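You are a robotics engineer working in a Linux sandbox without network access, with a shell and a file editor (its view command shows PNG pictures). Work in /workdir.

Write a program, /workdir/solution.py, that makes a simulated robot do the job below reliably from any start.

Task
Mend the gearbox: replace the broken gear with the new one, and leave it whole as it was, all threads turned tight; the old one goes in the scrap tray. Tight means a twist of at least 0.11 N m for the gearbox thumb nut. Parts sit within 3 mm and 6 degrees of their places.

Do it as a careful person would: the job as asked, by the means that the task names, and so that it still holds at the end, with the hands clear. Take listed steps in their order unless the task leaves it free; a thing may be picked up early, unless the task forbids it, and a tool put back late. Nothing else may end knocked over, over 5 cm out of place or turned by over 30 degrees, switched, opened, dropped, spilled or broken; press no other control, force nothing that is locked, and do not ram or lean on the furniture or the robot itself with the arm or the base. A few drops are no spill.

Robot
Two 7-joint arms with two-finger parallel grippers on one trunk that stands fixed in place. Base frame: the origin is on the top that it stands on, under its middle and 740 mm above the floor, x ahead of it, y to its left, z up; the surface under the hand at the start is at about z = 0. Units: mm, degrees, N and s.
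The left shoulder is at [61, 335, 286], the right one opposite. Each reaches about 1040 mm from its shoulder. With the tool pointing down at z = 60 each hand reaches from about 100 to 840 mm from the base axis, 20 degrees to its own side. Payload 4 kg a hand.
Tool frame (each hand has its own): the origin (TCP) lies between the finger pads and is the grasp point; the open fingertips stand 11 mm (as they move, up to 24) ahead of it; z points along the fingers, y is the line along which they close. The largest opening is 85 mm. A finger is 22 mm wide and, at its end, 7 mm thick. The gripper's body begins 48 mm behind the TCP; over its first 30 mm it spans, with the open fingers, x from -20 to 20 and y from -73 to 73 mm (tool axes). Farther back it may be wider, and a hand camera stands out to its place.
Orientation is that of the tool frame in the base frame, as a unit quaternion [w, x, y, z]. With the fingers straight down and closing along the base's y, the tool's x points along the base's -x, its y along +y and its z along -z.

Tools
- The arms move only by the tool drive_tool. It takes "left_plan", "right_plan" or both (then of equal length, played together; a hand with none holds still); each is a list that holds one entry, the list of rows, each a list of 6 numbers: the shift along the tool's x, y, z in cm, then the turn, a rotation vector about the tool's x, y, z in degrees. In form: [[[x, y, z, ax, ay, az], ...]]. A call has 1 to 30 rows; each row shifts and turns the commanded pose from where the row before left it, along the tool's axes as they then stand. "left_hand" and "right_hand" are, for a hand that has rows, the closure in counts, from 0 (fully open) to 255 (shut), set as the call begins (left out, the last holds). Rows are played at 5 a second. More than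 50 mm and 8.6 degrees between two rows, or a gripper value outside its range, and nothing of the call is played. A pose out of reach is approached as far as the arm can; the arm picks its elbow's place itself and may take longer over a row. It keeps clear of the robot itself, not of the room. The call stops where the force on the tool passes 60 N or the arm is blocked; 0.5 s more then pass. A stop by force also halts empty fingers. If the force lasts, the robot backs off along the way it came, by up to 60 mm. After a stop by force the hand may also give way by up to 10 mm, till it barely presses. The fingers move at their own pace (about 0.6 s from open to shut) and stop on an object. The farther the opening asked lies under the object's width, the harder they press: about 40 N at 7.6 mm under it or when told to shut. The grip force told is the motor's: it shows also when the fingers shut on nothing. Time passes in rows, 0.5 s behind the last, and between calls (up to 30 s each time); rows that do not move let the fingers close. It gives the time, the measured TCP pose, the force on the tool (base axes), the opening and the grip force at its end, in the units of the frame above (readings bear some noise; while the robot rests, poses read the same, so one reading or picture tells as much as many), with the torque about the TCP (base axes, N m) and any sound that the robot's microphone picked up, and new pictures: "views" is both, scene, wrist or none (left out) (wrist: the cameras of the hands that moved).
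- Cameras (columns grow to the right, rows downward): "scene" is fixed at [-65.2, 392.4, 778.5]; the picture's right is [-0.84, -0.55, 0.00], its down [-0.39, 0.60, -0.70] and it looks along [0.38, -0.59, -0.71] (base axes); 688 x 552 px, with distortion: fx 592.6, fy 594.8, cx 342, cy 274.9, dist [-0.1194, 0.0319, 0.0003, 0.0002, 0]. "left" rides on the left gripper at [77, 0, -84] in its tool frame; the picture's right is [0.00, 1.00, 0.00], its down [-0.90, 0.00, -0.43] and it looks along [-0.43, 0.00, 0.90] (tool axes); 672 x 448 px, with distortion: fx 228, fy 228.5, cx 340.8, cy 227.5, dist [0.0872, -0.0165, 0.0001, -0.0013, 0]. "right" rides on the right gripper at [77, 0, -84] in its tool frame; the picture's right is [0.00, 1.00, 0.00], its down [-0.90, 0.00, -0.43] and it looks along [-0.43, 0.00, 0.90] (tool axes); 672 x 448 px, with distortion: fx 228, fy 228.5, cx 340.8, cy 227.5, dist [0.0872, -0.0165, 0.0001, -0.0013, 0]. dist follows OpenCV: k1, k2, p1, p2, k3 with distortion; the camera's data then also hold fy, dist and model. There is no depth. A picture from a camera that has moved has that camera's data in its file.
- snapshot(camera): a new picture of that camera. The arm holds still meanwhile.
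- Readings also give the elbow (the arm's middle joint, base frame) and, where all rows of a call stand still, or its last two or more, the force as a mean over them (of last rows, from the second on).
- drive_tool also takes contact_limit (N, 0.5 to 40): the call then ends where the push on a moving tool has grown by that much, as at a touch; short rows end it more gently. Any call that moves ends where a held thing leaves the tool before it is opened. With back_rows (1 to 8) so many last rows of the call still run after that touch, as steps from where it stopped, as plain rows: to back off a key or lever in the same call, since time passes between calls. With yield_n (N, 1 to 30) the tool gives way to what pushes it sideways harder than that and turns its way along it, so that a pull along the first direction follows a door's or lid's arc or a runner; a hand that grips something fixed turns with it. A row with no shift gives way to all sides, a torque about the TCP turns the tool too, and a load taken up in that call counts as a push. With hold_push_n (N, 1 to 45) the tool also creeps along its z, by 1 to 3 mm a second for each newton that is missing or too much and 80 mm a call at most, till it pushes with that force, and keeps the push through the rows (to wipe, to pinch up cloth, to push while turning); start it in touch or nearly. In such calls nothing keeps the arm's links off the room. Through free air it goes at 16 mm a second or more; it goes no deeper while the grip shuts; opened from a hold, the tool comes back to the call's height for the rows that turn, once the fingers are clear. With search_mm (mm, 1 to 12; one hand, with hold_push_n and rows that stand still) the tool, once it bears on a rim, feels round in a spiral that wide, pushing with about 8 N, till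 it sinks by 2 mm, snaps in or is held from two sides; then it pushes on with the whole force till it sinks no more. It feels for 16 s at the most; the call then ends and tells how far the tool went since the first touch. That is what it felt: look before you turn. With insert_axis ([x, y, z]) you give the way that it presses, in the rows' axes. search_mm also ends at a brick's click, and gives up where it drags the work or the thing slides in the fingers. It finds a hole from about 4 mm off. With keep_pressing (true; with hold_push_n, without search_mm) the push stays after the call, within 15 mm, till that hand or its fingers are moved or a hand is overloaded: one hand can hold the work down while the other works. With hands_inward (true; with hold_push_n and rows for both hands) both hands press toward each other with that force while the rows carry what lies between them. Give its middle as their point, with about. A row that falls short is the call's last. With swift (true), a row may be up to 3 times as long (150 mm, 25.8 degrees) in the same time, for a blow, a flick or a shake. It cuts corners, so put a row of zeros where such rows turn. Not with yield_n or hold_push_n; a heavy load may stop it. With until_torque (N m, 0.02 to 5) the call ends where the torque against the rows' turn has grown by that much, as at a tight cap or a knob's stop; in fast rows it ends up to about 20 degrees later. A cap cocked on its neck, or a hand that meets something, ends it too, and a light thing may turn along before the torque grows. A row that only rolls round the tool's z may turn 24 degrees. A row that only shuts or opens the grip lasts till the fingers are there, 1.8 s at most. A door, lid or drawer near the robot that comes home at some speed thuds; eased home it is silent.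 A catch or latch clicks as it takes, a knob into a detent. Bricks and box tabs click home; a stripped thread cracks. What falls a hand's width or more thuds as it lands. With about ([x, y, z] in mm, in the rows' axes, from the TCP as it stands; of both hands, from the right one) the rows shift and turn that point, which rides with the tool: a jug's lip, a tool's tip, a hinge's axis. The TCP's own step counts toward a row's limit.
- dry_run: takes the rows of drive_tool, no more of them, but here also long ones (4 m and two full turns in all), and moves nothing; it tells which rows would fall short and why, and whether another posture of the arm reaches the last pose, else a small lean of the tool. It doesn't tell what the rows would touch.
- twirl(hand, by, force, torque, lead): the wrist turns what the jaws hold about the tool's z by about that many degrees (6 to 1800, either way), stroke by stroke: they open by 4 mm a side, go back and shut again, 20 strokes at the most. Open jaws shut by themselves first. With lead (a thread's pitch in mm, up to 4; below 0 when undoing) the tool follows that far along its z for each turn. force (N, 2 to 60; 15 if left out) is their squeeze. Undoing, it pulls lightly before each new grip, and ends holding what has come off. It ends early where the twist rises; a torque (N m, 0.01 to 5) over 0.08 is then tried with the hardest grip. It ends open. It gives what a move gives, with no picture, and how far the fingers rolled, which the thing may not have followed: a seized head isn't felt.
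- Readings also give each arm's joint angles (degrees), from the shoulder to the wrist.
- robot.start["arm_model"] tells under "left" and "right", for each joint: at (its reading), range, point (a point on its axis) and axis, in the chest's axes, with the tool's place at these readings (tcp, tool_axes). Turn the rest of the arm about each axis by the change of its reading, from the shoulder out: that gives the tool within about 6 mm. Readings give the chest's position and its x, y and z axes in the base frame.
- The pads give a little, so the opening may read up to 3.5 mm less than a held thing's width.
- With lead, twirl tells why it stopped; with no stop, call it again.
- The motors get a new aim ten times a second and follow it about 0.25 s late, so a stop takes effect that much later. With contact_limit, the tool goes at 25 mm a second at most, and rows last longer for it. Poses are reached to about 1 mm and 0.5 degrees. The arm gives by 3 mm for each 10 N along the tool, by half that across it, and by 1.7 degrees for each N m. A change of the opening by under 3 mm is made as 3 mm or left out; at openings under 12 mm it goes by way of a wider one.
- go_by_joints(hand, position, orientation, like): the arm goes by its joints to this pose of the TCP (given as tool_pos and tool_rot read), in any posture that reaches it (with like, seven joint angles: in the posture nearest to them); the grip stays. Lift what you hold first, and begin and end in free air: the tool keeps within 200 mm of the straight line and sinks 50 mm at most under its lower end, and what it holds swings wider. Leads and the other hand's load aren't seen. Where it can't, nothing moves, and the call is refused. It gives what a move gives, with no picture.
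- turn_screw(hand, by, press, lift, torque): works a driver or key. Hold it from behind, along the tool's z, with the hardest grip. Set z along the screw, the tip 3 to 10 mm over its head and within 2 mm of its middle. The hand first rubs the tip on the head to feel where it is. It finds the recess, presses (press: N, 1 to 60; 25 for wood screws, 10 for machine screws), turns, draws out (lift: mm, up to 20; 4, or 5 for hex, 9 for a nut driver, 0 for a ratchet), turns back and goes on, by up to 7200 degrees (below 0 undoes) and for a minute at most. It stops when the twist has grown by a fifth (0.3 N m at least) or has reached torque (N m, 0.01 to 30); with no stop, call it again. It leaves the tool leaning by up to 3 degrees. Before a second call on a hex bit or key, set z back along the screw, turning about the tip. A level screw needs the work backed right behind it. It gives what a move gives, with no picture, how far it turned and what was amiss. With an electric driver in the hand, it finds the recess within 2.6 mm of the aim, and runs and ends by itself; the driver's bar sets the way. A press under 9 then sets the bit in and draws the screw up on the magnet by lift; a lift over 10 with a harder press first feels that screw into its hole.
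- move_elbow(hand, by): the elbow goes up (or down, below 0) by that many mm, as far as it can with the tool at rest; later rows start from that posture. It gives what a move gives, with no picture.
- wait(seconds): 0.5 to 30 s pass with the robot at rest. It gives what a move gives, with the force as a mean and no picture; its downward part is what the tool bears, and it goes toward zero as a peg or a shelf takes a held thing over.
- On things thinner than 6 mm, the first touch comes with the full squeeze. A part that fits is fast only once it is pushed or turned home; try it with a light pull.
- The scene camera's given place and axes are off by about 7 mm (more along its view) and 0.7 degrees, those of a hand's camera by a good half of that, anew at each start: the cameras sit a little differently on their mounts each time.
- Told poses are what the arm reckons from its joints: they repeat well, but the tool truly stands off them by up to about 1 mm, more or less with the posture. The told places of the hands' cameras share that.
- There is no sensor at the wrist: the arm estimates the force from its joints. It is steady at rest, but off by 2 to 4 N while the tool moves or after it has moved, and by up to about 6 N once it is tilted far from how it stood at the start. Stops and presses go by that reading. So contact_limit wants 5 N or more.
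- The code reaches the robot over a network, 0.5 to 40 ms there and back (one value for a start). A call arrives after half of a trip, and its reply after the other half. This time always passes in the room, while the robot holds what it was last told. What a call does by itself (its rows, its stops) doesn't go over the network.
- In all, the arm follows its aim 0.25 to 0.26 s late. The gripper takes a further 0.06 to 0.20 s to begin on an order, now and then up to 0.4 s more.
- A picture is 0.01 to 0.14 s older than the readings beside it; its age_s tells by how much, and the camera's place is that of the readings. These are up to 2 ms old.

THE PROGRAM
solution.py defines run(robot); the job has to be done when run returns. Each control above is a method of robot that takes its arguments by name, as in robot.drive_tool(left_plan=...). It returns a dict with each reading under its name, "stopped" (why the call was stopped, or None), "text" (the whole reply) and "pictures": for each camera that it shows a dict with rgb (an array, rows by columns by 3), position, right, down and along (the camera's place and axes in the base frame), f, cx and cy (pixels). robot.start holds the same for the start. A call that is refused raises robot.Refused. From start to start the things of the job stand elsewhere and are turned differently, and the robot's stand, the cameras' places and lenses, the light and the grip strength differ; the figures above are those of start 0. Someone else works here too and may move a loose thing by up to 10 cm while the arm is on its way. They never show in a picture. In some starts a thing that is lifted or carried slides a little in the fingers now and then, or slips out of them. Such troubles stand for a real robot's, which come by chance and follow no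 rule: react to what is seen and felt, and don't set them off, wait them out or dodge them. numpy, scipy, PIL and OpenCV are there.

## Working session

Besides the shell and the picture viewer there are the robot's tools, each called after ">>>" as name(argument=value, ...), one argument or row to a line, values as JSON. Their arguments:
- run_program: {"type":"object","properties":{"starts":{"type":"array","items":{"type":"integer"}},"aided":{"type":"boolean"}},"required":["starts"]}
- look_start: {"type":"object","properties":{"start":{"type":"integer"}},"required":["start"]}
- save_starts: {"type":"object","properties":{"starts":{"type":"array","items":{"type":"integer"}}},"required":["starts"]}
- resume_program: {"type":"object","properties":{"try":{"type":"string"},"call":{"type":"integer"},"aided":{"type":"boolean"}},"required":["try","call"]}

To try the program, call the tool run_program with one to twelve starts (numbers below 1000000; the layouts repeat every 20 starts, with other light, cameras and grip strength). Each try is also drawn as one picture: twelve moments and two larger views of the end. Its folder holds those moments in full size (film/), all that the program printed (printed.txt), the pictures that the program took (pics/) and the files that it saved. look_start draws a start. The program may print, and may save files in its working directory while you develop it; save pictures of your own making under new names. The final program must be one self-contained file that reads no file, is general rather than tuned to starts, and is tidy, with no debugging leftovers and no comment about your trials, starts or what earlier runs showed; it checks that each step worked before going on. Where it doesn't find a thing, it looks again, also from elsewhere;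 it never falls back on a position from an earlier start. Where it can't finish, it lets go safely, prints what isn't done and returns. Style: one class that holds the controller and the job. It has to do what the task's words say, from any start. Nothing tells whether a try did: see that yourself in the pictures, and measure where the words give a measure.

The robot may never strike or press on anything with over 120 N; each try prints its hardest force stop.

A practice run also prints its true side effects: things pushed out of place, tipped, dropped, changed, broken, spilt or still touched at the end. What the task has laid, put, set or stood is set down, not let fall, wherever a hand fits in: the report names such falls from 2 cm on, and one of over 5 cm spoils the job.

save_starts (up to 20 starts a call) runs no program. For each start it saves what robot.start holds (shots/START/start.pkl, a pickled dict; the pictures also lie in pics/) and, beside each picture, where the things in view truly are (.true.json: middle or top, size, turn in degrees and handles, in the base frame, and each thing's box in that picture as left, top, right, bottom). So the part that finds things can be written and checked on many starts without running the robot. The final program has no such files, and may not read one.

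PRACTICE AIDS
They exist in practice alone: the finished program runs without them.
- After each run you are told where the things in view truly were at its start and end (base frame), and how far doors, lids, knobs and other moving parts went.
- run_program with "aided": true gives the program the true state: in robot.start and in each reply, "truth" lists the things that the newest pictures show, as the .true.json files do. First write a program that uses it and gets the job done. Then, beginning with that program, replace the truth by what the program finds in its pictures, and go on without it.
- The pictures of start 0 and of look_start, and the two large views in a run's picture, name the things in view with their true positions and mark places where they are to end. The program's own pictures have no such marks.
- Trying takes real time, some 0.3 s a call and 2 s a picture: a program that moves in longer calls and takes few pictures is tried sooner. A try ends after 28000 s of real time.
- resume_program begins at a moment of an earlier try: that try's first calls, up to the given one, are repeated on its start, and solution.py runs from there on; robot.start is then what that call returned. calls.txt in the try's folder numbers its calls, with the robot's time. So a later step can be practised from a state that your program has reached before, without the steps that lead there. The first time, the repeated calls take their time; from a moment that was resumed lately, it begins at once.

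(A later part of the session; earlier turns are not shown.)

View /workdir/runs/023_start9/film.png

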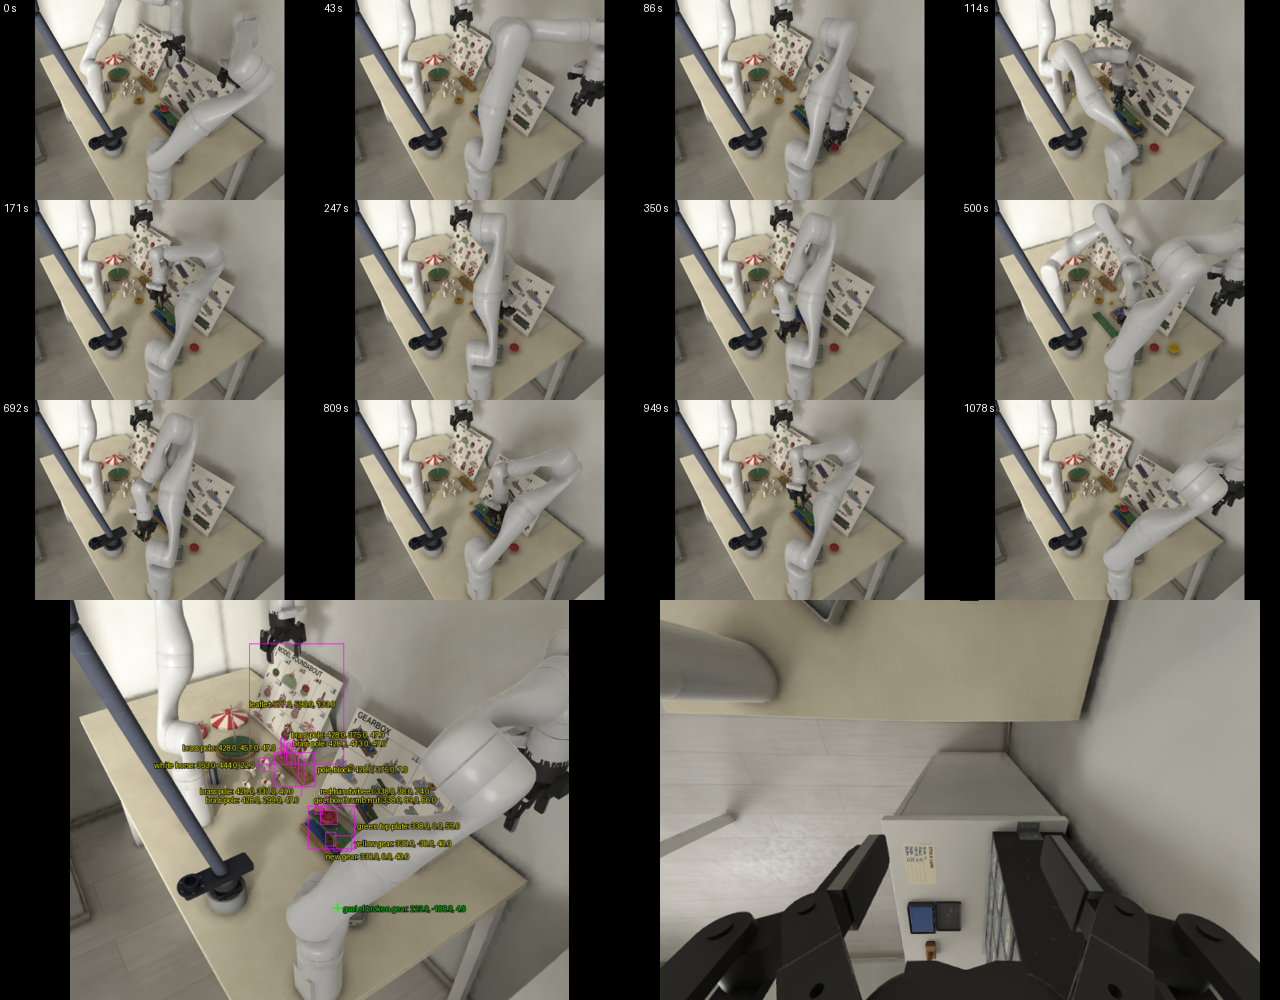

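```bash
cd /workdir; ls; ls dev runs; cat dev/mk.sh; wc dev/part_*.py
```

```text
dev
pics
runs
shots
solution.py
start0
dev:
a.png
a1.py
a2.py
a2_keep.py
b.png
base.py
c.png
cal.pkl
cal2.pkl
e1.py
e10.py
e11.py
e12.py
e2.py
e3.py
e4.py
e5.py
e6.py
e7.py
e8.py
e9.py
full.py
lib.py
m_left0.png
m_left1.png
m_right0.png
m_right1.png
m_scene0.png
m_scene1.png
mk.sh
mont.py
part_dev.py
part_job.py
part_vision.py
part_vision_old.py
show.py
summ.py
t1.py
t10.py
t11.py
t12.py
t13.py
t14.py
t15.py
t2.py
t3.py
t4.py
t5.py
t6.py
t7.py
t8.py
t9.py
tv.py
vis0.py
vis1.py

runs:
002_start0
003_start0
004_start0
005_start0
006_start0
007_start0
008_start0
009_start0
010_start0
011_start0
012_start0
013_start0
014_start1
014_start17
014_start2
015_start1
015_start11
015_start12
015_start14
015_start15
015_start3
015_start4
015_start5
015_start6
015_start7
015_start8
015_start9
016_start9
017_start9
018_start4
019_start4
020_start0
021_start0
022_start0
022_start5
023_start0
023_start2
023_start6
023_start9
#!/bin/bash
# mk.sh [extra]: development build;  mk.sh final: the program alone
cd /workdir/dev
if [ "$1" = final ]; then cat part_vision.py part_job.py > ../solution.py
else cat part_vision.py part_job.py part_dev.py $1 > ../solution.py; fi
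cat part_vision.py part_job.py > full.py
python3 -c "import full"
   65   548  4349 dev/part_dev.py
  784  4174 37256 dev/part_job.py
  462  2949 20833 dev/part_vision.py
  403  2611 18635 dev/part_vision_old.py
 1714 10282 81073 total
```

```bash
cd /workdir; cat dev/part_vision.py
```

```text
"""Mend the gearbox: strip it, scrap the broken gear, fit the new one and build it up again.

Everything is found with the hand cameras, by fitting the edges of simple part models to the
pictures. A pose is a pair (position, rotation matrix); a part's origin is its middle.
Units: mm, degrees, N and N m.
"""
from contextlib import suppress
from itertools import chain
from types import SimpleNamespace

import cv2
import numpy as np
from scipy import ndimage
from scipy.spatial.transform import Rotation

UP = np.array([0.0, 0.0, 1.0])
LEVEL = np.eye(3)
STILL = [0.0] * 6
SIDE = {"left": 1, "right": -1}
REACH = (235, 715)  # of a hand that points down, from its arm's foot
CAMERA = np.array([77.0, 0.0, -84.0])
LEAN = (-33, 60)  # how far the tool can lean, camera down and camera up, close to the table
SHUT, OPEN = 0, 85
TIGHT = 0.15  # the 0.11 N m asked for, plus what the torque reading may be off
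HOLE_PITCH = 12.7
CELL = 2.5
TABLE = np.stack(np.meshgrid(np.arange(0, 620, CELL), np.arange(-480, 480, CELL), [0.0],
                             indexing="ij"), -1)[:, :, 0]

# A colour is a stretch of (log red/green, log green/blue), relative to the table, with a tolerance.
BEIGE = ((0.0, -0.01), (0.01, 0.03), 0.045)
GREY = ((-0.06, -0.10), (-0.08, -0.14), 0.05)
GREEN = ((-0.30, 0.12), (-0.55, 0.28), 0.14)
RED = ((0.45, -0.08), (1.2, -0.26), 0.2)
BRASS = ((0.14, 0.48), (0.32, 0.9), 0.085)
YELLOW = ((0.10, 0.68), (0.12, 1.3), 0.06)
BROWN = ((0.11, 0.10), (0.15, 0.18), 0.06)


# ---------------------------------------------------------------- geometry

def unit(v):
    return v / np.maximum(np.linalg.norm(v, axis=-1, keepdims=True), 1e-9)


def turn(vector):
    return Rotation.from_rotvec(vector, degrees=True).as_matrix()


def turn_of(rot):
    return Rotation.from_matrix(rot).as_rotvec(degrees=True)


def heading(v):
    return np.degrees(np.arctan2(v[1], v[0]))


def tilt_of(rot):
    return np.degrees(np.arccos(np.clip(rot[2, 2], -1, 1)))


def apart(a, b):
    """Distance seen from above."""
    return np.linalg.norm((np.asarray(a)[..., :2] - np.asarray(b)[..., :2]), axis=-1)


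def placed(pose, points):
    return points @ pose[1].T + pose[0]


def compose(pose, inner):
    return placed(pose, inner[0]), pose[1] @ inner[1]


def relative(pose, other):
    return (other[0] - pose[0]) @ pose[1], pose[1].T @ other[1]


def at_height(pose, z):
    return np.r_[pose[0][:2], z], pose[1]


def pointing(yaw, lean=0.0):
    """A tool rotation with the fingers down. At yaw 0 the camera is on the robot's side of them;
    lean raises the camera."""
    return turn(UP * yaw) @ np.diag([-1.0, 1.0, -1.0]) @ turn([0, lean, 0])


def yaw_of(rot):
    return heading(rot[:, 1]) - 90


def after_row(pose, row):
    return compose(pose, (10 * np.array(row[:3]), turn(row[3:])))


def square(reach, step, axes=LEVEL[:2]):
    """Shifts on a square grid that is spanned by two axes."""
    n = int(np.ceil(reach / step))
    return np.mgrid[-n:n + 1, -n:n + 1].reshape(2, -1).T * step @ axes


# ---------------------------------------------------------------- part models

def circle(radius, z, x=0.0, y=0.0):
    """Edge points, each with a short tangent."""
    a = np.linspace(0, 2 * np.pi, max(8, int(2.5 * radius)), endpoint=False)
    c, s, span = np.cos(a), np.sin(a), min(1.1, radius / 5)
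    return np.c_[x + radius * c, y + radius * s, z + 0 * a, -s * span, c * span, 0 * a]


def line(a, b, gap=3.0):
    n = max(1, int(np.linalg.norm(b - a) / gap))
    return np.c_[a + (np.arange(n)[:, None] + 0.5) / n * (b - a), np.tile(unit(b - a), (n, 1))]


def outline(radius, z, stretch):
    if not stretch:
        return circle(radius, z)
    signs = np.array([[1, 1, 1], [-1, 1, 1], [-1, -1, 1], [1, -1, 1]])
    corners = signs * [radius + stretch, radius, z]
    return np.vstack([line(corners[i - 1], corners[i]) for i in range(4)])


def radial(part, points):
    """Distance from a part's axis; its contours are circles, or rectangles for a long part."""
    x, y = points[..., 0], points[..., 1]
    return np.maximum(abs(x) - part.stretch, abs(y)) if part.stretch else np.hypot(x, y)


def inside(part, points, skin=0.3):
    r, z = radial(part, points), points[..., 2]
    return np.any([(r > inner + skin if inner else True) & (r < outer - skin) & (z > low + skin)
                   & (z < high - skin) for inner, outer, low, high in part.rings], axis=0)


def model(colour, rings, holes=(), stretch=0.0, spins=(0,), **handling):
    """A part as a stack of rings (inner radius, outer radius, from, to) with holes
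    (radius, z, x, y). spins are the turns about its axis that are worth trying."""
    rings = np.array(rings, float)
    half = rings[:, 3].max() / 2
    rings[:, 2:] -= half
    edges = [outline(r, z, stretch) for ring in rings for r in ring[:2] if r for z in ring[2:]]
    edges += [circle(r, z - half, *at) for r, z, *at in holes]
    part = SimpleNamespace(colour=colour, rings=rings, stretch=stretch, half=half, spins=spins,
                           radius=rings[:, 1].max(), edges=np.vstack(edges), **handling)
    box = [part.radius + stretch, part.radius, half]
    cloud = np.random.default_rng(0).uniform(-1, 1, (2000, 3)) * box
    part.body = cloud[inside(part, cloud, 1.0)][:50]
    return part


def bolt_circle(count, spread, radius, faces):
    angles = np.linspace(0, 2 * np.pi, count, endpoint=False)
    return [(radius, z, spread * np.cos(a), spread * np.sin(a)) for a in angles for z in faces]


def gear(colour, rings, width, along):
    holes = [(2.3, 0), (2.3, 36)] + bolt_circle(8, 18, 3, rings[1][2:])
    return model(colour, rings, holes, spins=range(0, 45, 5), sure=0.2, width=width, opening=34,
                 hold=33, seat=(along, 0, 40))


def thumb_nut(along):
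    return model(BRASS, [(0, 6.5, 0, 3), (0, 11.1, 3, 12)], [(2, 0), (2, 12)], sure=0.27,
                 width=22.3, opening=40, hold=20, seat=(along, 0, 66))


# sure: the score from which a part counts as seen; width: between the pads; opening: to come down
# around it; hold: TCP above its middle; seat: its middle in the gearbox, whose x axis points to
# the handwheel's end.
STEP_GEAR = [(0, 7, 0, 5), (0, 29.2, 5, 10), (0, 10.2, 10, 26), (0, 6.8, 26, 36)]
PINION_HOLE = (5.2, 10, 3 * HOLE_PITCH, 0)  # counted several times: it alone tells the ends apart
PLATE_HOLES = 4 * [PINION_HOLE] + [(1.8, 10, i * HOLE_PITCH, j * HOLE_PITCH) for i in range(-8, 9)
                                   for j in (-1, 0, 1) if (i, j) != (3, 0)]
PARTS = {
    "handwheel": model(RED, [(0, 8.7, 0, 13.5), (19.2, 22.9, 11.7, 21), (0, 20, 13.5, 16.5)],
                       bolt_circle(6, 13, 2.9, (13.5, 16.5)), spins=range(0, 60, 6),
                       sure=0.3, width=47.9, opening=64, hold=19.5, seat=(3 * HOLE_PITCH, 0, 73.5)),
    "near nut": thumb_nut(7 * HOLE_PITCH),
    "far nut": thumb_nut(-7 * HOLE_PITCH),
    "top plate": model(GREEN, [(0, 22, 0, 10)], PLATE_HOLES, stretch=86,
                       spins=(-2, 0, 2, 178, 180, 182), sure=0.25, width=44, opening=60, hold=19,
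                       seat=(0, 0, 55)),
    "yellow gear": gear(YELLOW, [(0, 6.7, 0, 18), (0, 29.2, 18, 22.5), (0, 7.8, 22.5, 36)], 15.8,
                        -3 * HOLE_PITCH),
    "broken gear": gear(BROWN, STEP_GEAR, 14, 0),
    "new gear": gear(BRASS, STEP_GEAR, 14, 0),
    "scrap tray": model(GREY, [(0, 48, 0, 3.5), (47, 49, 0, 24)], stretch=5,
                        spins=range(0, 180, 6), sure=0.4, seat=None),
}
NUTS = ("near nut", "far nut")
# What never comes off the gearbox: middle along it, half length, half width and top.
GEARBOX = [(0, 137, 14, 2), (0, 114, 49, 22), (-3 * HOLE_PITCH, 3, 3, 68), (0, 3, 3, 68),
           (3 * HOLE_PITCH, 9, 9, 77), (-7 * HOLE_PITCH, 6, 6, 69), (7 * HOLE_PITCH, 6, 6, 69)]


def resting(part, rot):
    """Height of a part's middle above what it lies on."""
    return -(part.edges[:, :3] @ rot[2]).min()


def visible_edges(part, pose, eye):
    """Points and tangents (base frame) of the edges that a part shows to an eye."""
    place, rot = pose
    eye = (eye - place) @ rot
    edges = [part.edges]
    if not part.stretch:
        side = unit(np.cross(UP, eye))
        edges += [line(side * r + UP * low, side * r + UP * high)
                  for _, outer, low, high in part.rings for r in (outer, -outer)]
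    edges = np.vstack(edges)
    points = edges[:, None, :3]
    rays = points + unit(eye - points) * np.geomspace(0.8, 60, 22)[:, None]
    edges = edges[~inside(part, rays).any(1)]
    return edges[:, :3] @ rot.T + place, edges[:, 3:] @ rot.T


# ---------------------------------------------------------------- pictures

def make_view(picture, tool, opening, error):
    """An undistorted picture with its edge maps. error is the camera's mounting error
    (shift and turn in its own axes), shared by all views of that camera."""
    lens = np.array([[picture["f"], 0, picture["cx"]],
                     [0, picture.get("fy", picture["f"]), picture["cy"]], [0, 0, 1]])
    rows, columns = picture["rgb"].shape[:2]
    u, v = cv2.initUndistortRectifyMap(lens, np.array(picture.get("dist", [0.0] * 5), float), None,
                                       lens, (columns, rows), cv2.CV_32FC1)
    rgb = cv2.remap(picture["rgb"], u, v, cv2.INTER_CUBIC, borderMode=cv2.BORDER_REPLICATE)
    rgb = cv2.GaussianBlur(rgb.astype(np.float32), (0, 0), 0.7)
    view = SimpleNamespace(
        lens=lens, error=error, tool=tool, opening=opening, tints={},
        place=np.array(picture["position"], float),
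        axes=np.array([picture["right"], picture["down"], picture["along"]], float).T)
    clear = ((u > 2) & (u < columns - 3) & (v > 2) & (v < rows - 3)).astype(np.float32)
    stages = []
    for corners in hand_blocks(opening):
        hull = cv2.convexHull(project(view, placed(tool, corners)).astype(np.int32))
        stages.append(cv2.fillConvexPoly(clear, hull, 0).copy())
    view.clear = np.dstack([stages[0], stages[-1]])
    log = np.log(rgb + 12)
    view.tone = 2 * log - log.mean(2, keepdims=True)
    view.chroma = -np.diff(np.log(rgb + 4), axis=2)
    du, dv = (cv2.Sobel(view.tone, -1, *order, scale=1 / 8) for order in ((1, 0), (0, 1)))
    uu, vv, uv = (cv2.GaussianBlur(m.sum(2), (0, 0), 0.5) for m in (du * du, dv * dv, du * dv))
    view.busy = cv2.GaussianBlur(uu + vv, (0, 0), 2.5)
    scale = 1.3 / (uu + vv + view.busy / 2 + 0.04 ** 2)
    view.edges = cv2.GaussianBlur(np.dstack([(vv - uu) * scale, -2 * uv * scale]), (0, 0), 0.8)
    return view


def fingertip(opening):
    """How far the fingertips stand ahead of the TCP."""
    return 24.3 - 13.3 * (max(opening - 10, 0) / 75) ** 2.7


def hand_blocks(opening):
    """Corners (tool frame) of convex blocks that cover the gripper: its body, then the fingers."""
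    def slab(x, y, z):
        return [(i, j, z) for i in (-x, x) for j in y]

    inner, tip = opening / 2, fingertip(opening)
    blocks = [slab(21, (-45, 45), -52) + slab(35, (-45, 45), -80)]
    for side in (-1, 1):
        knuckle = side * np.array([inner, inner + 26])
        blocks.append(slab(11.5, side * np.array([inner, inner + 8]), tip + 0.5)
                      + slab(11.5, knuckle, tip - 35))
        blocks.append(slab(16, knuckle, tip - 36) + slab(19, side * np.array([12, 72]), -68))
    return [np.array(block) for block in blocks]


def camera(view):
    return view.place + view.axes @ view.error[:3], view.axes @ turn(view.error[3:])


def project(view, points):
    eye, axes = camera(view)
    q = (points - eye) @ (axes @ view.lens.T)
    return np.where(q[..., 2:] > 1, q[..., :2] / np.maximum(q[..., 2:], 1), -9.0)


def sample(image, pixels):
    flat = pixels.reshape(-1, 2).astype(np.float32)
    padded = np.pad(flat, ((0, -len(flat) % 512 or 512), (0, 0))).reshape(-1, 512, 2)
    values = cv2.remap(image, padded, None, cv2.INTER_LINEAR).reshape(-1, *image.shape[2:])
    return values[:len(flat)].reshape(*pixels.shape[:-1], *image.shape[2:])


def in_sight(view, points, pixels):
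    """1 where points are in the picture and clear of the gripper; fingers hide nothing between them."""
    clear = sample(view.clear, pixels)
    between = abs((points - view.tool[0]) @ view.tool[1][:, 1]) < view.opening / 2 + 1
    return np.where(between, clear[..., 0], clear[..., 1])


def likeness(chroma, colour):
    a, b = np.array(colour[0]), np.array(colour[1])
    t = np.clip((chroma - a) @ (b - a) / ((b - a) @ (b - a)), 0, 1)
    miss = np.linalg.norm(chroma - a - t[..., None] * (b - a), axis=-1)
    return (1 / (1 + (miss / colour[2]) ** 4)).astype(np.float32)


def tinted(view, colour):
    """How much each pixel of a view looks like a colour."""
    if colour not in view.tints:
        view.tints[colour] = cv2.dilate(likeness(view.chroma, colour), np.ones((3, 3)))
    return view.tints[colour]


def scores(views, part, pose, shifts):
    """How well edges and colour bear out a part at a pose, for each of some shifts of it."""
    total, weight = 0.0, 0.0
    body = placed(pose, part.body)
    for view in views:
        points, tangents = visible_edges(part, pose, camera(view)[0])
        t = unit(project(view, points + tangents) - project(view, points))
        direction = np.c_[t[:, 0] ** 2 - t[:, 1] ** 2, 2 * t[:, 0] * t[:, 1]]
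        pixels = project(view, points + shifts[:, None])
        clear = in_sight(view, points + shifts[:, None], pixels)
        tint = tinted(view, part.colour)
        edge = (sample(view.edges, pixels) * direction).sum(2) * (0.3 + 0.7 * sample(tint, pixels))
        edge = (edge * clear).mean(1)
        pixels = project(view, body + shifts[:, None])
        shown = in_sight(view, body + shifts[:, None], pixels)
        colour = (sample(tint, pixels) * shown).sum(1) / (shown.sum(1) + 1)
        total = total + edge * np.minimum(1, 0.25 + 1.25 * colour)
        weight = weight + clear.mean(1)
    return total / np.maximum(weight, 0.6)


def slide(views, part, pose, reach, axes=LEVEL[:2]):
    """The best-scoring shift of a pose within a square: (score, pose)."""
    step = 1.5 * min(np.linalg.norm(v.place - pose[0]) / v.lens[0, 0] for v in views)
    shifts = square(reach, max(step, reach / 12), axes)
    found = scores(views, part, pose, shifts)
    return found.max(), (pose[0] + shifts[found.argmax()], pose[1])


def best(results):
    return max(results, key=lambda result: result[0])


def spin(views, part, pose, reach):
    """Like slide, but the part may also be turned about its own axis."""
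    return best(slide(views, part, (pose[0], pose[1] @ turn(UP * a)), reach) for a in part.spins)


def edge_offsets(view, part, pose, reach):
    """For each model edge point: the point, how its pixel moves across the edge per mm,
    how many pixels off the nearest picture edge lies, and a weight."""
    eye, axes = camera(view)
    points, tangents = visible_edges(part, pose, eye)
    pixels = project(view, points)
    t = project(view, points + tangents) - pixels
    normal = unit(t)[:, ::-1] * [1, -1]
    steps = np.arange(-reach - 1, reach + 1.1, 0.5)
    across = pixels[:, None] + steps[:, None] * normal[:, None]
    profile = sum(sample(view.tone, across + k * t[:, None]) for k in (-1, 0, 1)) / 3
    slope = np.linalg.norm(profile[:, 2:] - profile[:, :-2], axis=2)
    a, b, c, steps = slope[:, :-2], slope[:, 1:-1], slope[:, 2:], steps[2:-2]
    merit = ((b >= a) & (b > c)) * np.sqrt(b) * np.exp(-(steps / reach) ** 2)
    peak = np.arange(len(points)), merit.argmax(1)
    a, b, c = a[peak], b[peak], c[peak]
    found = (merit[peak] > 0) & (in_sight(view, points, pixels) > 0.99)
    offset = steps[peak[1]] + 0.25 * (a - c) / np.minimum(a - 2 * b + c, -1e-6)
    q = (points - eye) @ axes
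    m = normal * np.diag(view.lens)[:2] / q[:, 2:]
    gain = np.c_[m, -(m * q[:, :2]).sum(1) / q[:, 2]] @ axes.T
    return points, gain, offset * found, found * b * b / (b * b + 0.12 ** 2)


def fit(views, part, pose, freedom, frame=LEVEL, mount=None):
    """Refine a pose on the picture edges: (score, pose). freedom says how far it may be off in
    shift and turn along the axes of frame. With mount, the camera's mounting error is fitted too."""
    place, rot = pose
    spread = np.r_[freedom, mount or []]
    moved = np.r_[np.zeros(6), views[0].error if mount else []]
    for reach in (3.5, 3, 2.5, 2, 1.5, 1.5):
        table = []
        for view in views:
            points, gain, offset, weight = edge_offsets(view, part, (place, rot), reach)
            columns = [gain @ frame, np.radians(np.cross(points - place, gain)) @ frame]
            if mount:
                eye, axes = camera(view)
                columns += [-gain @ axes, -np.radians(np.cross(points - eye, gain)) @ axes]
            table.append(np.column_stack([*columns, offset, weight]))
        table = np.vstack(table)
        gain, offset, weight = table[:, :-2], table[:, -2], table[:, -1]
        step = np.zeros(len(spread))
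        for _ in range(5):
            trust = weight / (1 + ((offset - gain @ step) / (0.6 * reach)) ** 2) ** 2
            step = np.linalg.solve(gain.T * trust @ gain + np.diag(spread ** -2.0),
                                   gain.T * trust @ offset - moved / spread ** 2)
        moved = moved + step
        place, rot = place + frame @ step[:3], turn(frame @ step[3:6]) @ rot
        if mount:
            views[0].error[:] = moved[6:]
    return scores(views, part, (place, rot), np.zeros((1, 3)))[0], (place, rot)


def colour_spots(views, part, floor, allowed):
    """Poses on the table grid where a patch of the part's size and colour lies, best first."""
    points = TABLE + UP * (floor + part.half)[..., None]
    seen = sum(sample(v.clear[..., 1], project(v, points)) for v in views)
    tint = sum(sample(tinted(v, part.colour) * v.clear[..., 1], project(v, points)) for v in views)
    tint = (tint + 0.003) / (seen + 0.01)
    n = int((1.5 * part.radius + part.stretch + 10) / CELL)
    patch = np.dstack([*np.mgrid[-n:n + 1, -n:n + 1] * CELL, np.zeros((2 * n + 1,) * 2)])
    yaws = np.arange(0, 180, 4) if part.stretch else [0]
    response = []
    for yaw in yaws:
        r = radial(part, patch @ turn(UP * yaw))
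        core, ring = r < part.radius, (r > part.radius + 4) & (r < part.radius + 12)
        response.append(cv2.filter2D(tint, -1, core / core.sum() - 0.6 * ring / ring.sum()))
    top = np.max(response, 0) * allowed
    peaks = np.argwhere((top == ndimage.maximum_filter(top, 11)) & (top > 0.2))
    peaks = sorted(map(tuple, peaks), key=lambda cell: -top[cell])
    return [(points[cell], turn(UP * yaws[np.argmax([r[cell] for r in response])])) for cell in peaks]


def tumbles():
    """Rotations that point a part's axis every way."""
    for tilt in np.linspace(0, 180, 15):
        for bearing in np.linspace(0, 360, int(26 * np.sin(np.radians(tilt))) + 1, endpoint=False):
            yield turn(UP * bearing) @ turn([0, tilt, 0])


def tips():
    """Rotations of a long part that rests on something with one end or one side."""
    return [turn([side, end, 0]) for side in (-30, -15, 0, 15, 30) for end in range(-24, 25, 6)]


def locate(views, part, floor, allowed, tumbled=False):
    """The best (score, pose) of a loose part on the table grid's allowed cells. floor holds the
    height of what it would lie on; only a tumbled part is tried in other ways than upright."""
    found = [(0.0, None)]
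    for place, rot in colour_spots(views, part, floor, allowed)[:4]:
        ground = place[2] - part.half
        guesses = [((place, rot), 0.1)]
        if tumbled:
            ways = [rot @ r for r in tips()] if part.stretch else tumbles()
            lying = [(np.r_[place[:2], ground + resting(part, r)], r) for r in ways]
            ranked = sorted((slide(views[:1], part, pose, 4 + part.radius / 3) for pose in lying),
                            key=lambda result: -result[0])
            guesses += [(pose, 6) for _, pose in ranked[:6]]
            if not part.stretch:
                guesses.append(((place, turn([0, 180, 0])), 0.1))
        for pose, lean in guesses:
            if not part.stretch:
                pose = slide(views, part, pose, 10)[1]
            pose = spin(views, part, pose, 12 if part.stretch else 4)[1]
            score, pose = fit(views, part, pose, [4, 4, 8 if ground else 0.2 + lean / 4, lean, lean, 4])
            found.append((score * (1 - lean / 60), pose))
    return best(found)


def shows_collar(view, place):
    """Whether a nut that lies flat is upside down: its collar draws an arc on a smooth face."""
    a = np.radians(heading(camera(view)[0] - place) + np.linspace(-60, 60, 15))
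    arcs = np.linspace(4.5, 8.5, 9)[:, None, None] * np.c_[np.cos(a), np.sin(a), 0 * a]
    profile = sample(view.tone, project(view, place + UP * 6 + arcs)).mean((1, 2))
    return abs(profile - np.linspace(profile[0], profile[-1], 9)).max() > 0.045
```

```bash
cd /workdir; sed -n 1,400p dev/part_job.py
```

```text
def locate_gearbox(views):
    """The gearbox's pose, judged by its top plate and what sits on that; None if it isn't seen."""
    found = [(0.15, None)]
    for place, rot in colour_spots(views, PARTS["top plate"], np.full(TABLE.shape[:2], 50.0), True)[:6]:
        for way in (0, 180):
            box = at_height((place, rot @ turn(UP * way)), 0)
            parts = [PARTS[name] for name in ("top plate", "handwheel", *NUTS)]
            found.append((np.mean([max(slide([view], part, seat_in(box, part), 12)[0] for view in views)
                                   for part in parts]), box))
    return best(found)[1]


def seat_in(box, part):
    return placed(box, np.array(part.seat)), box[1]


def calibrate(views, box):
    """Fit one camera's mounting error and the gearbox's pose to views from all round the gearbox."""
    wheel, plate = PARTS["handwheel"], PARTS["top plate"]
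    place, rot = seat_in(box, wheel)
    seen = []
    for view in views:
        guess = best(slide([view], wheel, (place + UP * z, rot), 16) for z in range(-10, 11, 5))[1]
        seen.append(fit([view], wheel, guess, [5, 5, 5, 0.3, 0.3, 0.1])[1][0] - UP * place[2])
    mixing = np.vstack([np.c_[LEVEL[:, :2], -view.axes] for view in views])
    solved = np.linalg.lstsq(mixing, np.concatenate(seen), rcond=None)[0]
    views[0].error[:3] += solved[2:]
    hub = np.r_[solved[:2], plate.seat[2]]
    guess = best(slide(views, plate, (hub - r[:, 0] * wheel.seat[0], r), 3)
                 for r in (turn(UP * a) @ rot for a in range(-5, 6)))[1]
    score, pose = fit(views, plate, guess, [9, 9, 0.01, 0.01, 0.01, 9], mount=[4, 4, 6, 0.5, 0.5, 0.5])
    return score, at_height(pose, 0)


# ---------------------------------------------------------------- room on the table

def cells(points):
    index = np.round((points[:, :2] - TABLE[0, 0, :2]) / CELL).astype(int)
    return tuple(np.clip(index, 0, np.array(TABLE.shape[:2]) - 1).T)


def footprint(points):
    hull = cv2.convexHull(np.column_stack(cells(points)[::-1]).astype(np.int32))
    return cv2.fillConvexPoly(np.zeros(TABLE.shape[:2]), hull, 1)


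def widened(heights, margin):
    size = 2 * round(margin / CELL) + 1
    return cv2.dilate(heights, cv2.getStructuringElement(cv2.MORPH_ELLIPSE, (size, size)))


def headroom(heights, points):
    return (points[:, 2] - heights[cells(points)]).min()


def hand_points(opening):
    """Points all over the gripper and its camera (tool frame)."""
    housing = CAMERA + [(x, y, z) for x in (-22, 22) for y in (-45, 45) for z in (-14, 14)]
    share = np.linspace(0, 0.5, 4)[:, None, None, None]
    return np.vstack([(share * block[:, None] + (1 - share) * block).reshape(-1, 3)
                      for block in [*hand_blocks(opening), housing]])


def clutter_heights(views, known):
    """Guessed heights of what is neither bare table nor known: the wider a thing, the taller."""
    bare = np.max([sample(likeness(cv2.GaussianBlur(view.chroma, (0, 0), 1.5), BEIGE)
                          * view.clear[..., 1] * (view.busy < 0.05 ** 2), project(view, TABLE))
                   for view in views], 0) > 0.5
    taken = ~ndimage.binary_opening(bare, iterations=2) & (widened(known, 15) == 0)
    depth = ndimage.distance_transform_edt(ndimage.binary_opening(taken, iterations=3)) * CELL
    return np.minimum(20 * (depth > 0) + 2 * depth, 270)


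# ---------------------------------------------------------------- the robot and the job

class GearboxMender:
    """Works with one hand at a time. A step that goes wrong raises RuntimeError and is tried
    again; a thing that is nowhere to be seen raises LookupError and ends the job."""

    def __init__(self, robot):
        self.robot = robot
        self.reply = robot.start
        self.troubles = (RuntimeError, robot.Refused)
        self.heard = ""
        self.aims = {}  # commanded pose of each hand
        for self.hand in SIDE:
            self.aim = self.measured()
        self.hands = ["right", "left"]  # in order of preference
        self.mount_errors = {hand: np.zeros(6) for hand in SIDE}
        self.whites = {}
        self.boxes = {}  # the gearbox's pose, as each hand sees it
        self.clutter = np.zeros(TABLE.shape[:2])
        self.places = {}  # where each thing that isn't held was last
        self.doubtful = set()  # things that may lie in any way
        self.held, self.hold = None, None  # the part in the hand and its pose in the tool frame

    # ------------------------------------------------------------ moving

    @property
    def aim(self):
        return self.aims[self.hand]

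    @aim.setter
    def aim(self, pose):
        self.aims[self.hand] = pose

    def read(self, name):
        return self.reply[f"{self.hand}_{name}"]

    def measured(self):
        rot = Rotation.from_quat(np.roll(self.read("tool_rot"), -1)).as_matrix()
        return np.array(self.read("tool_pos"), float), rot

    def foot(self, hand):
        return np.array([60.0, 330.0 * SIDE[hand], 0.0])

    def reaches(self, hand, place):
        distance = apart(place, self.foot(hand))
        return (distance > REACH[0]) & (distance < REACH[1])

    def bearing(self, place):
        return heading(place - self.foot(self.hand))

    def roll(self, tool):
        """The wrist's turn at a pose; it can't pass through 0."""
        return (yaw_of(tool[1]) - self.bearing(tool[0])) % 360

    def possible(self, tool):
        return 18 < self.roll(tool) < 342 and apart(placed(tool, CAMERA), [0, 0]) > 125

    def yaws(self, place):
        """The yaws that the tool can have at a place, the easiest first."""
        yaws = SIDE[self.hand] * 90 + np.array(sorted(range(-180, 180, 15), key=abs))
        return [yaw for yaw in yaws if self.possible((place, pointing(yaw)))] or [yaws[0]]

    def drive(self, rows, opening=None, **options):
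        """Play rows, keeping track of the commanded pose. Tells whether they ran to their end."""
        if opening is not None:
            options[f"{self.hand}_hand"] = round(255 * (1 - opening / OPEN))
        for first in range(0, len(rows), 30):
            batch, start = rows[first:first + 30], self.aim[0]
            self.reply = self.robot.drive_tool(**{f"{self.hand}_plan": [batch]}, **options)
            self.heard += "".join(self.reply["text"].split("heard:")[1:])
            for row in batch:
                self.aim = after_row(self.aim, row)
            stopped = self.reply["stopped"]
            if stopped and "row's line" in stopped:
                way = unit(self.aim[0] - start)
                self.aim = start + way * ((self.measured()[0] - start) @ way), self.aim[1]
            elif stopped or "search_mm" in options:
                self.aim = self.measured()
            if self.held and self.read("grip_width") < 8:
                self.doubtful.add(self.held)
                self.mark_released()
                raise RuntimeError("it slipped out of the fingers")
            if stopped:
                return False
        return True

    def rows(self, poses, step, swing=8):
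        """Rows from the commanded pose through other poses, rounded as the robot rounds them."""
        rows, now = [], self.aim
        for pose in poses:
            shift, rot = relative(now, pose)
            count = int(max(np.linalg.norm(shift) / step, np.linalg.norm(turn_of(rot)) / swing)) + 1
            for left in range(count, 0, -1):
                shift, rot = relative(now, pose)
                rows.append([*np.round(shift / 10 / left, 2).tolist(),
                             *np.round(turn_of(rot) / left, 1).tolist()])
                now = after_row(now, rows[-1])
        return rows

    def move(self, *poses, step=40, opening=None):
        """Go through poses in free air and make sure that the hand has arrived."""
        for _ in range(3):
            if not self.drive(self.rows(poses, step), opening):
                break
            shift, rot = relative(poses[-1], self.measured())
            if abs(shift).max() < 2.5 and abs(turn_of(rot)).max() < 1.5:
                return
            self.aim, poses = self.measured(), poses[-1:]
        raise RuntimeError("the hand did not get where it should")

    def touch(self, pose, step=3, force=7):
        """Go straight to a pose, unless something is felt. Tells how far the hand is from it then."""
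        self.drive(self.rows([pose], step), contact_limit=force)
        return np.linalg.norm(self.aim[0] - pose[0])

    def settle(self):
        """Shake the joints' friction out with a fading wiggle, then take up what error is left."""
        goal = self.aim
        swings = [np.array([0.03] * 3 + [0.1] * 3) * n * (-1) ** n for n in (0, 5, 4, 3, 2, 1, 0)]
        self.drive(np.diff(swings, axis=0).round(2).tolist())
        error = self.measured()[0] - goal[0]
        if abs(error).max() > 1:
            self.aim = goal[0] + error * (abs(error) > 0.7), goal[1]
            self.move(goal)

    def course(self, goal):
        """Poses that lead to a goal, or to just above it, as low as is safe. They keep clear of the
        loose things wherever those may have been put."""
        ends = self.aim, goal
        yaws = [self.roll(end) + self.bearing(end[0]) for end in ends]
        leans = [turn(-UP * yaw) @ end[1] for yaw, end in zip(yaws, ends)]
        lean, way = turn_of(leans[0].T @ leans[1]), goal[0] - self.aim[0]
        swing = abs(yaws[1] - yaws[0]) + np.linalg.norm(lean)
        shares = np.linspace(0, 1, int(max(np.linalg.norm(way) / 20, swing / 7.5)) + 2)
        heights = np.maximum(widened(self.heights(), 10), 2 * PARTS["new gear"].half)
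        points = np.vstack([hand_points(OPEN), hand_points(SHUT), self.load()])
        poses, needs = [], []
        for share in shares:
            place = self.aim[0] + share * way
            out = (place - self.foot(self.hand)) * [1, 1, 0]
            place = place + unit(out) * max(0, REACH[0] - np.linalg.norm(out)) * (0 < share < 1)
            rot = turn(UP * np.interp(share, [0, 1], yaws)) @ leans[0] @ turn(share * lean)
            poses.append((place, rot))
            needs.append(place[2] + max(0, 12 - headroom(heights, placed(poses[-1], points))))
        return [at_height(pose, np.max(needs - 17 * abs(np.arange(len(needs)) - i)))
                for i, pose in enumerate(poses)]

    def in_reach(self, poses):
        rows = self.rows(poses, 400, 90)
        return len(rows) <= 30 and f"{self.hand} hand would fall short" not in self.robot.dry_run(
            **{f"{self.hand}_plan": [rows]})

    def travel(self, goal, opening=None):
        """Rise clear of everything and go to a goal, or to just above it."""
        poses = self.course(goal)
        if not self.in_reach(poses[:-1:len(poses) // 12 + 1] + poses[-1:]):
            raise RuntimeError("the place is out of reach")
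        if poses[0][0][2] > self.aim[0][2] + 1:
            self.move(poses[0], step=8 if self.held else 20)
        self.move(*poses[1:], step=28, opening=opening)

    def roomiest(self, tools, opening, without=None):
        """Of some tool poses, the first that leaves the most room round the hand and is in reach."""
        maps = [widened(self.heights(without), margin) for margin in (0, 3, 8, 15)]
        points = hand_points(opening)

        def crowding(tool):
            return [round(max(0, -headroom(heights, placed(tool, points))) / 3) for heights in maps]

        for tool in sorted(filter(self.possible, tools), key=crowding):
            poses = self.course(tool)
            if self.in_reach(poses[:-1:len(poses) // 12 + 1] + [poses[-1], tool]):
                return tool
        self.hands.reverse()
        raise RuntimeError("this hand cannot get at it")

    def retire(self):
        self.move(at_height(self.aim, max(330, self.aim[0][2])))
        side = SIDE[self.hand]
        self.travel((np.array([450, 440 * side, 380]), pointing(90 * side)), OPEN)

    def use(self, hand):
        if hand != self.hand:
            self.retire()
            self.hand = hand
            self.travel((np.array([330, 170 * SIDE[hand], 330]), pointing(90 * SIDE[hand])))

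    # ------------------------------------------------------------ looking

    def look(self):
        picture = self.robot.snapshot(camera=self.hand)["pictures"][self.hand]
        view = make_view(picture, self.measured(), self.read("grip_width"),
                         self.mount_errors[self.hand])
        if self.hand not in self.whites:
            table = sample(view.chroma, project(view, TABLE[40:120, 110:270]))
            self.whites[self.hand] = np.median(table, axis=(0, 1))
        view.chroma -= self.whites[self.hand]
        return view

    def look_at(self, place, z, aside=0):
        """A view with the open hand over a place, turned aside from its easiest yaw."""
        out = (place - self.foot(self.hand)) * [1, 1, 0]
        place = self.foot(self.hand) + unit(out) * np.clip(np.linalg.norm(out), *REACH) + UP * z
        yaws = self.yaws(place)
        yaws = sorted(yaws, key=lambda yaw: abs(yaw - yaws[0] - aside))[:5]
        self.travel(self.roomiest([(place, pointing(yaw)) for yaw in yaws], OPEN), OPEN)
        return self.look()

    def views_from(self, stations):
        """A view from each (place, z, aside) that the hand can get to."""
        for station in stations:
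            with suppress(RuntimeError):
                yield self.look_at(*station)

    def overviews(self):
        """Views that between them show all of the table."""
        for hand in sorted(SIDE, key=lambda hand: hand != self.hand):
            self.use(hand)
            yield from self.views_from(
                (np.array([x, y * SIDE[hand], 0]), 300, aside * SIDE[hand])
                for x, y, aside in ((280, 150, 0), (300, 260, -90), (380, 40, 90), (250, 0, 0)))

    def heights(self, without=None, clutter=True):
        """The height of what stands on each cell of the table."""
        heights = self.clutter * clutter
        if self.boxes:
            x, y, _ = np.moveaxis(relative(self.boxes[self.hand], (TABLE, LEVEL))[0], -1, 0)
            for middle, length, width, top in GEARBOX:
                heights = np.maximum(heights, top * ((abs(x - middle) < length) & (abs(y) < width)))
        for name, pose in self.places.items():
            if name != without:
                points = placed(pose, PARTS[name].edges[:, :3])
                tops = footprint(points) * points[:, 2].max()
                if name == "scrap tray":
                    tops[radial(PARTS[name], relative(pose, (TABLE, LEVEL))[0]) < 45] = 4
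                heights = np.maximum(heights, tops)
        return heights

    def seat(self, name):
        return seat_in(self.boxes[self.hand], PARTS[name])

    def seated(self, name, slack):
        """Whether a part was last seen on its shaft or stud, within slack of the bottom."""
        place, seat = self.places[name][0], self.seat(name)[0]
        return apart(place, seat) < 3 and abs(place[2] - seat[2]) < slack

    def spot(self, views, name, allowed):
        """The best (score, pose) of a loose thing that isn't one of its look-alikes."""
        part, floor = PARTS[name], self.heights(name, clutter=False) * (name != "scrap tray")
        for other, (place, _) in self.places.items():
            twin = PARTS[other]
            if other != name and twin.colour == part.colour:
                allowed = allowed & ((apart(TABLE, place) > twin.radius + 8)
                                     | (floor > place[2] + twin.half + 3))
        tumbled = name in self.doubtful and part.seat is not None
        score, pose = locate(views, part, floor, allowed, tumbled)
        if score and tumbled and name in NUTS and abs(pose[1][2, 2]) > 0.9:
            collar_up = np.mean([shows_collar(view, pose[0]) for view in views]) > 0.5
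            pose = pose[0], pose[1] @ turn([0, 180 * (collar_up == (pose[1][2, 2] > 0)), 0])
        return score, pose

    def inspect(self, name, place):
        """The pose of a thing as seen from close above a place; None if it isn't near there."""
        part, doubtful = PARTS[name], name in self.doubtful
        z = max(80 if doubtful else 125, place[2] + 50) + 0.7 * part.stretch
        views = [self.look_at(place, z, aside) for aside in ((110, -110, 0) if doubtful else (0,))]
        found = [(part.sure, None)]
        if part.seat and apart(place, self.seat(name)[0]) < 40:
            seat = self.seat(name)
            guess = best(spin(views, part, at_height(seat, seat[0][2] + z), 0) for z in (0, 2, 4, 6))[1]
            score, pose = fit(views, part, guess, [0.3, 0.3, 3, 0.1, 0.1, 1])
            if score > part.sure and pose[1][:, 0] @ seat[1][:, 0] > -0.9:
                lift = pose[0][2] - seat[0][2]
                found.append((1.15 * score, at_height(seat, seat[0][2] + lift * (lift > 3.5))))
        if doubtful or len(found) == 1:
            found.append(self.spot(views, name, apart(TABLE, place) < 140))
        return best(found)[1]

    def sightings(self, name):
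        """Places where a thing may be, seen from higher up: round where it was, then anywhere."""
        last = [self.places[name][0]] if name in self.places else []
        views = self.views_from((place, 220, aside) for place in last for aside in (0, 110, -110))
        allowed = np.ones(TABLE.shape[:2], bool)
        for view in chain(views, self.overviews()):
            score, pose = self.spot([view], name, allowed)
            if score > 0.4 * PARTS[name].sure:
                yield pose[0]
                allowed &= apart(TABLE, pose[0]) > 15

    def find(self, name, *next_places):
        """Note where a thing is. It is looked at by a hand that reaches it, and next_places too."""
        last = [self.places[name][0]] * 2 if name in self.places else []
        for place in chain(last, self.sightings(name)):
            for _ in range(3):
                self.use(min(self.hands, key=lambda hand: [not self.reaches(hand, p)
                                                           for p in (place, *next_places)]))
                pose = self.inspect(name, place)
                if pose is None:
                    break
                if apart(pose[0], place) < 25:
                    self.places[name] = pose
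                    if tilt_of(pose[1]) < 5:
                        self.doubtful.discard(name)
                    return pose
                place = pose[0]
            self.doubtful.add(name)
        raise LookupError(f"the {name} is nowhere to be seen")

    def survey(self):
        """Find the gearbox and what lies round it, and calibrate both cameras on the gearbox."""
        views = []
        for self.hand, side in SIDE.items():
            self.move(at_height(self.aim, max(320, self.aim[0][2])), opening=OPEN)
            self.aim = np.array([280.0, 170 * side, 320]), pointing(0)
            posture = [-side * self.bearing(self.aim[0]), 20, 0, 95, 0, 65,
                       -side * (self.roll(self.aim) - 180)]
            self.reply = self.robot.go_by_joints(
                hand=self.hand, position=self.aim[0].tolist(), like=[float(a) for a in posture],
                orientation=np.roll(Rotation.from_matrix(self.aim[1]).as_quat(), 1).tolist())
            views.append(self.look())
        self.use("left")
        box, more = locate_gearbox(views), self.overviews()
        while box is None:
            views.append(next(more, None))
            if views[-1] is None:
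```

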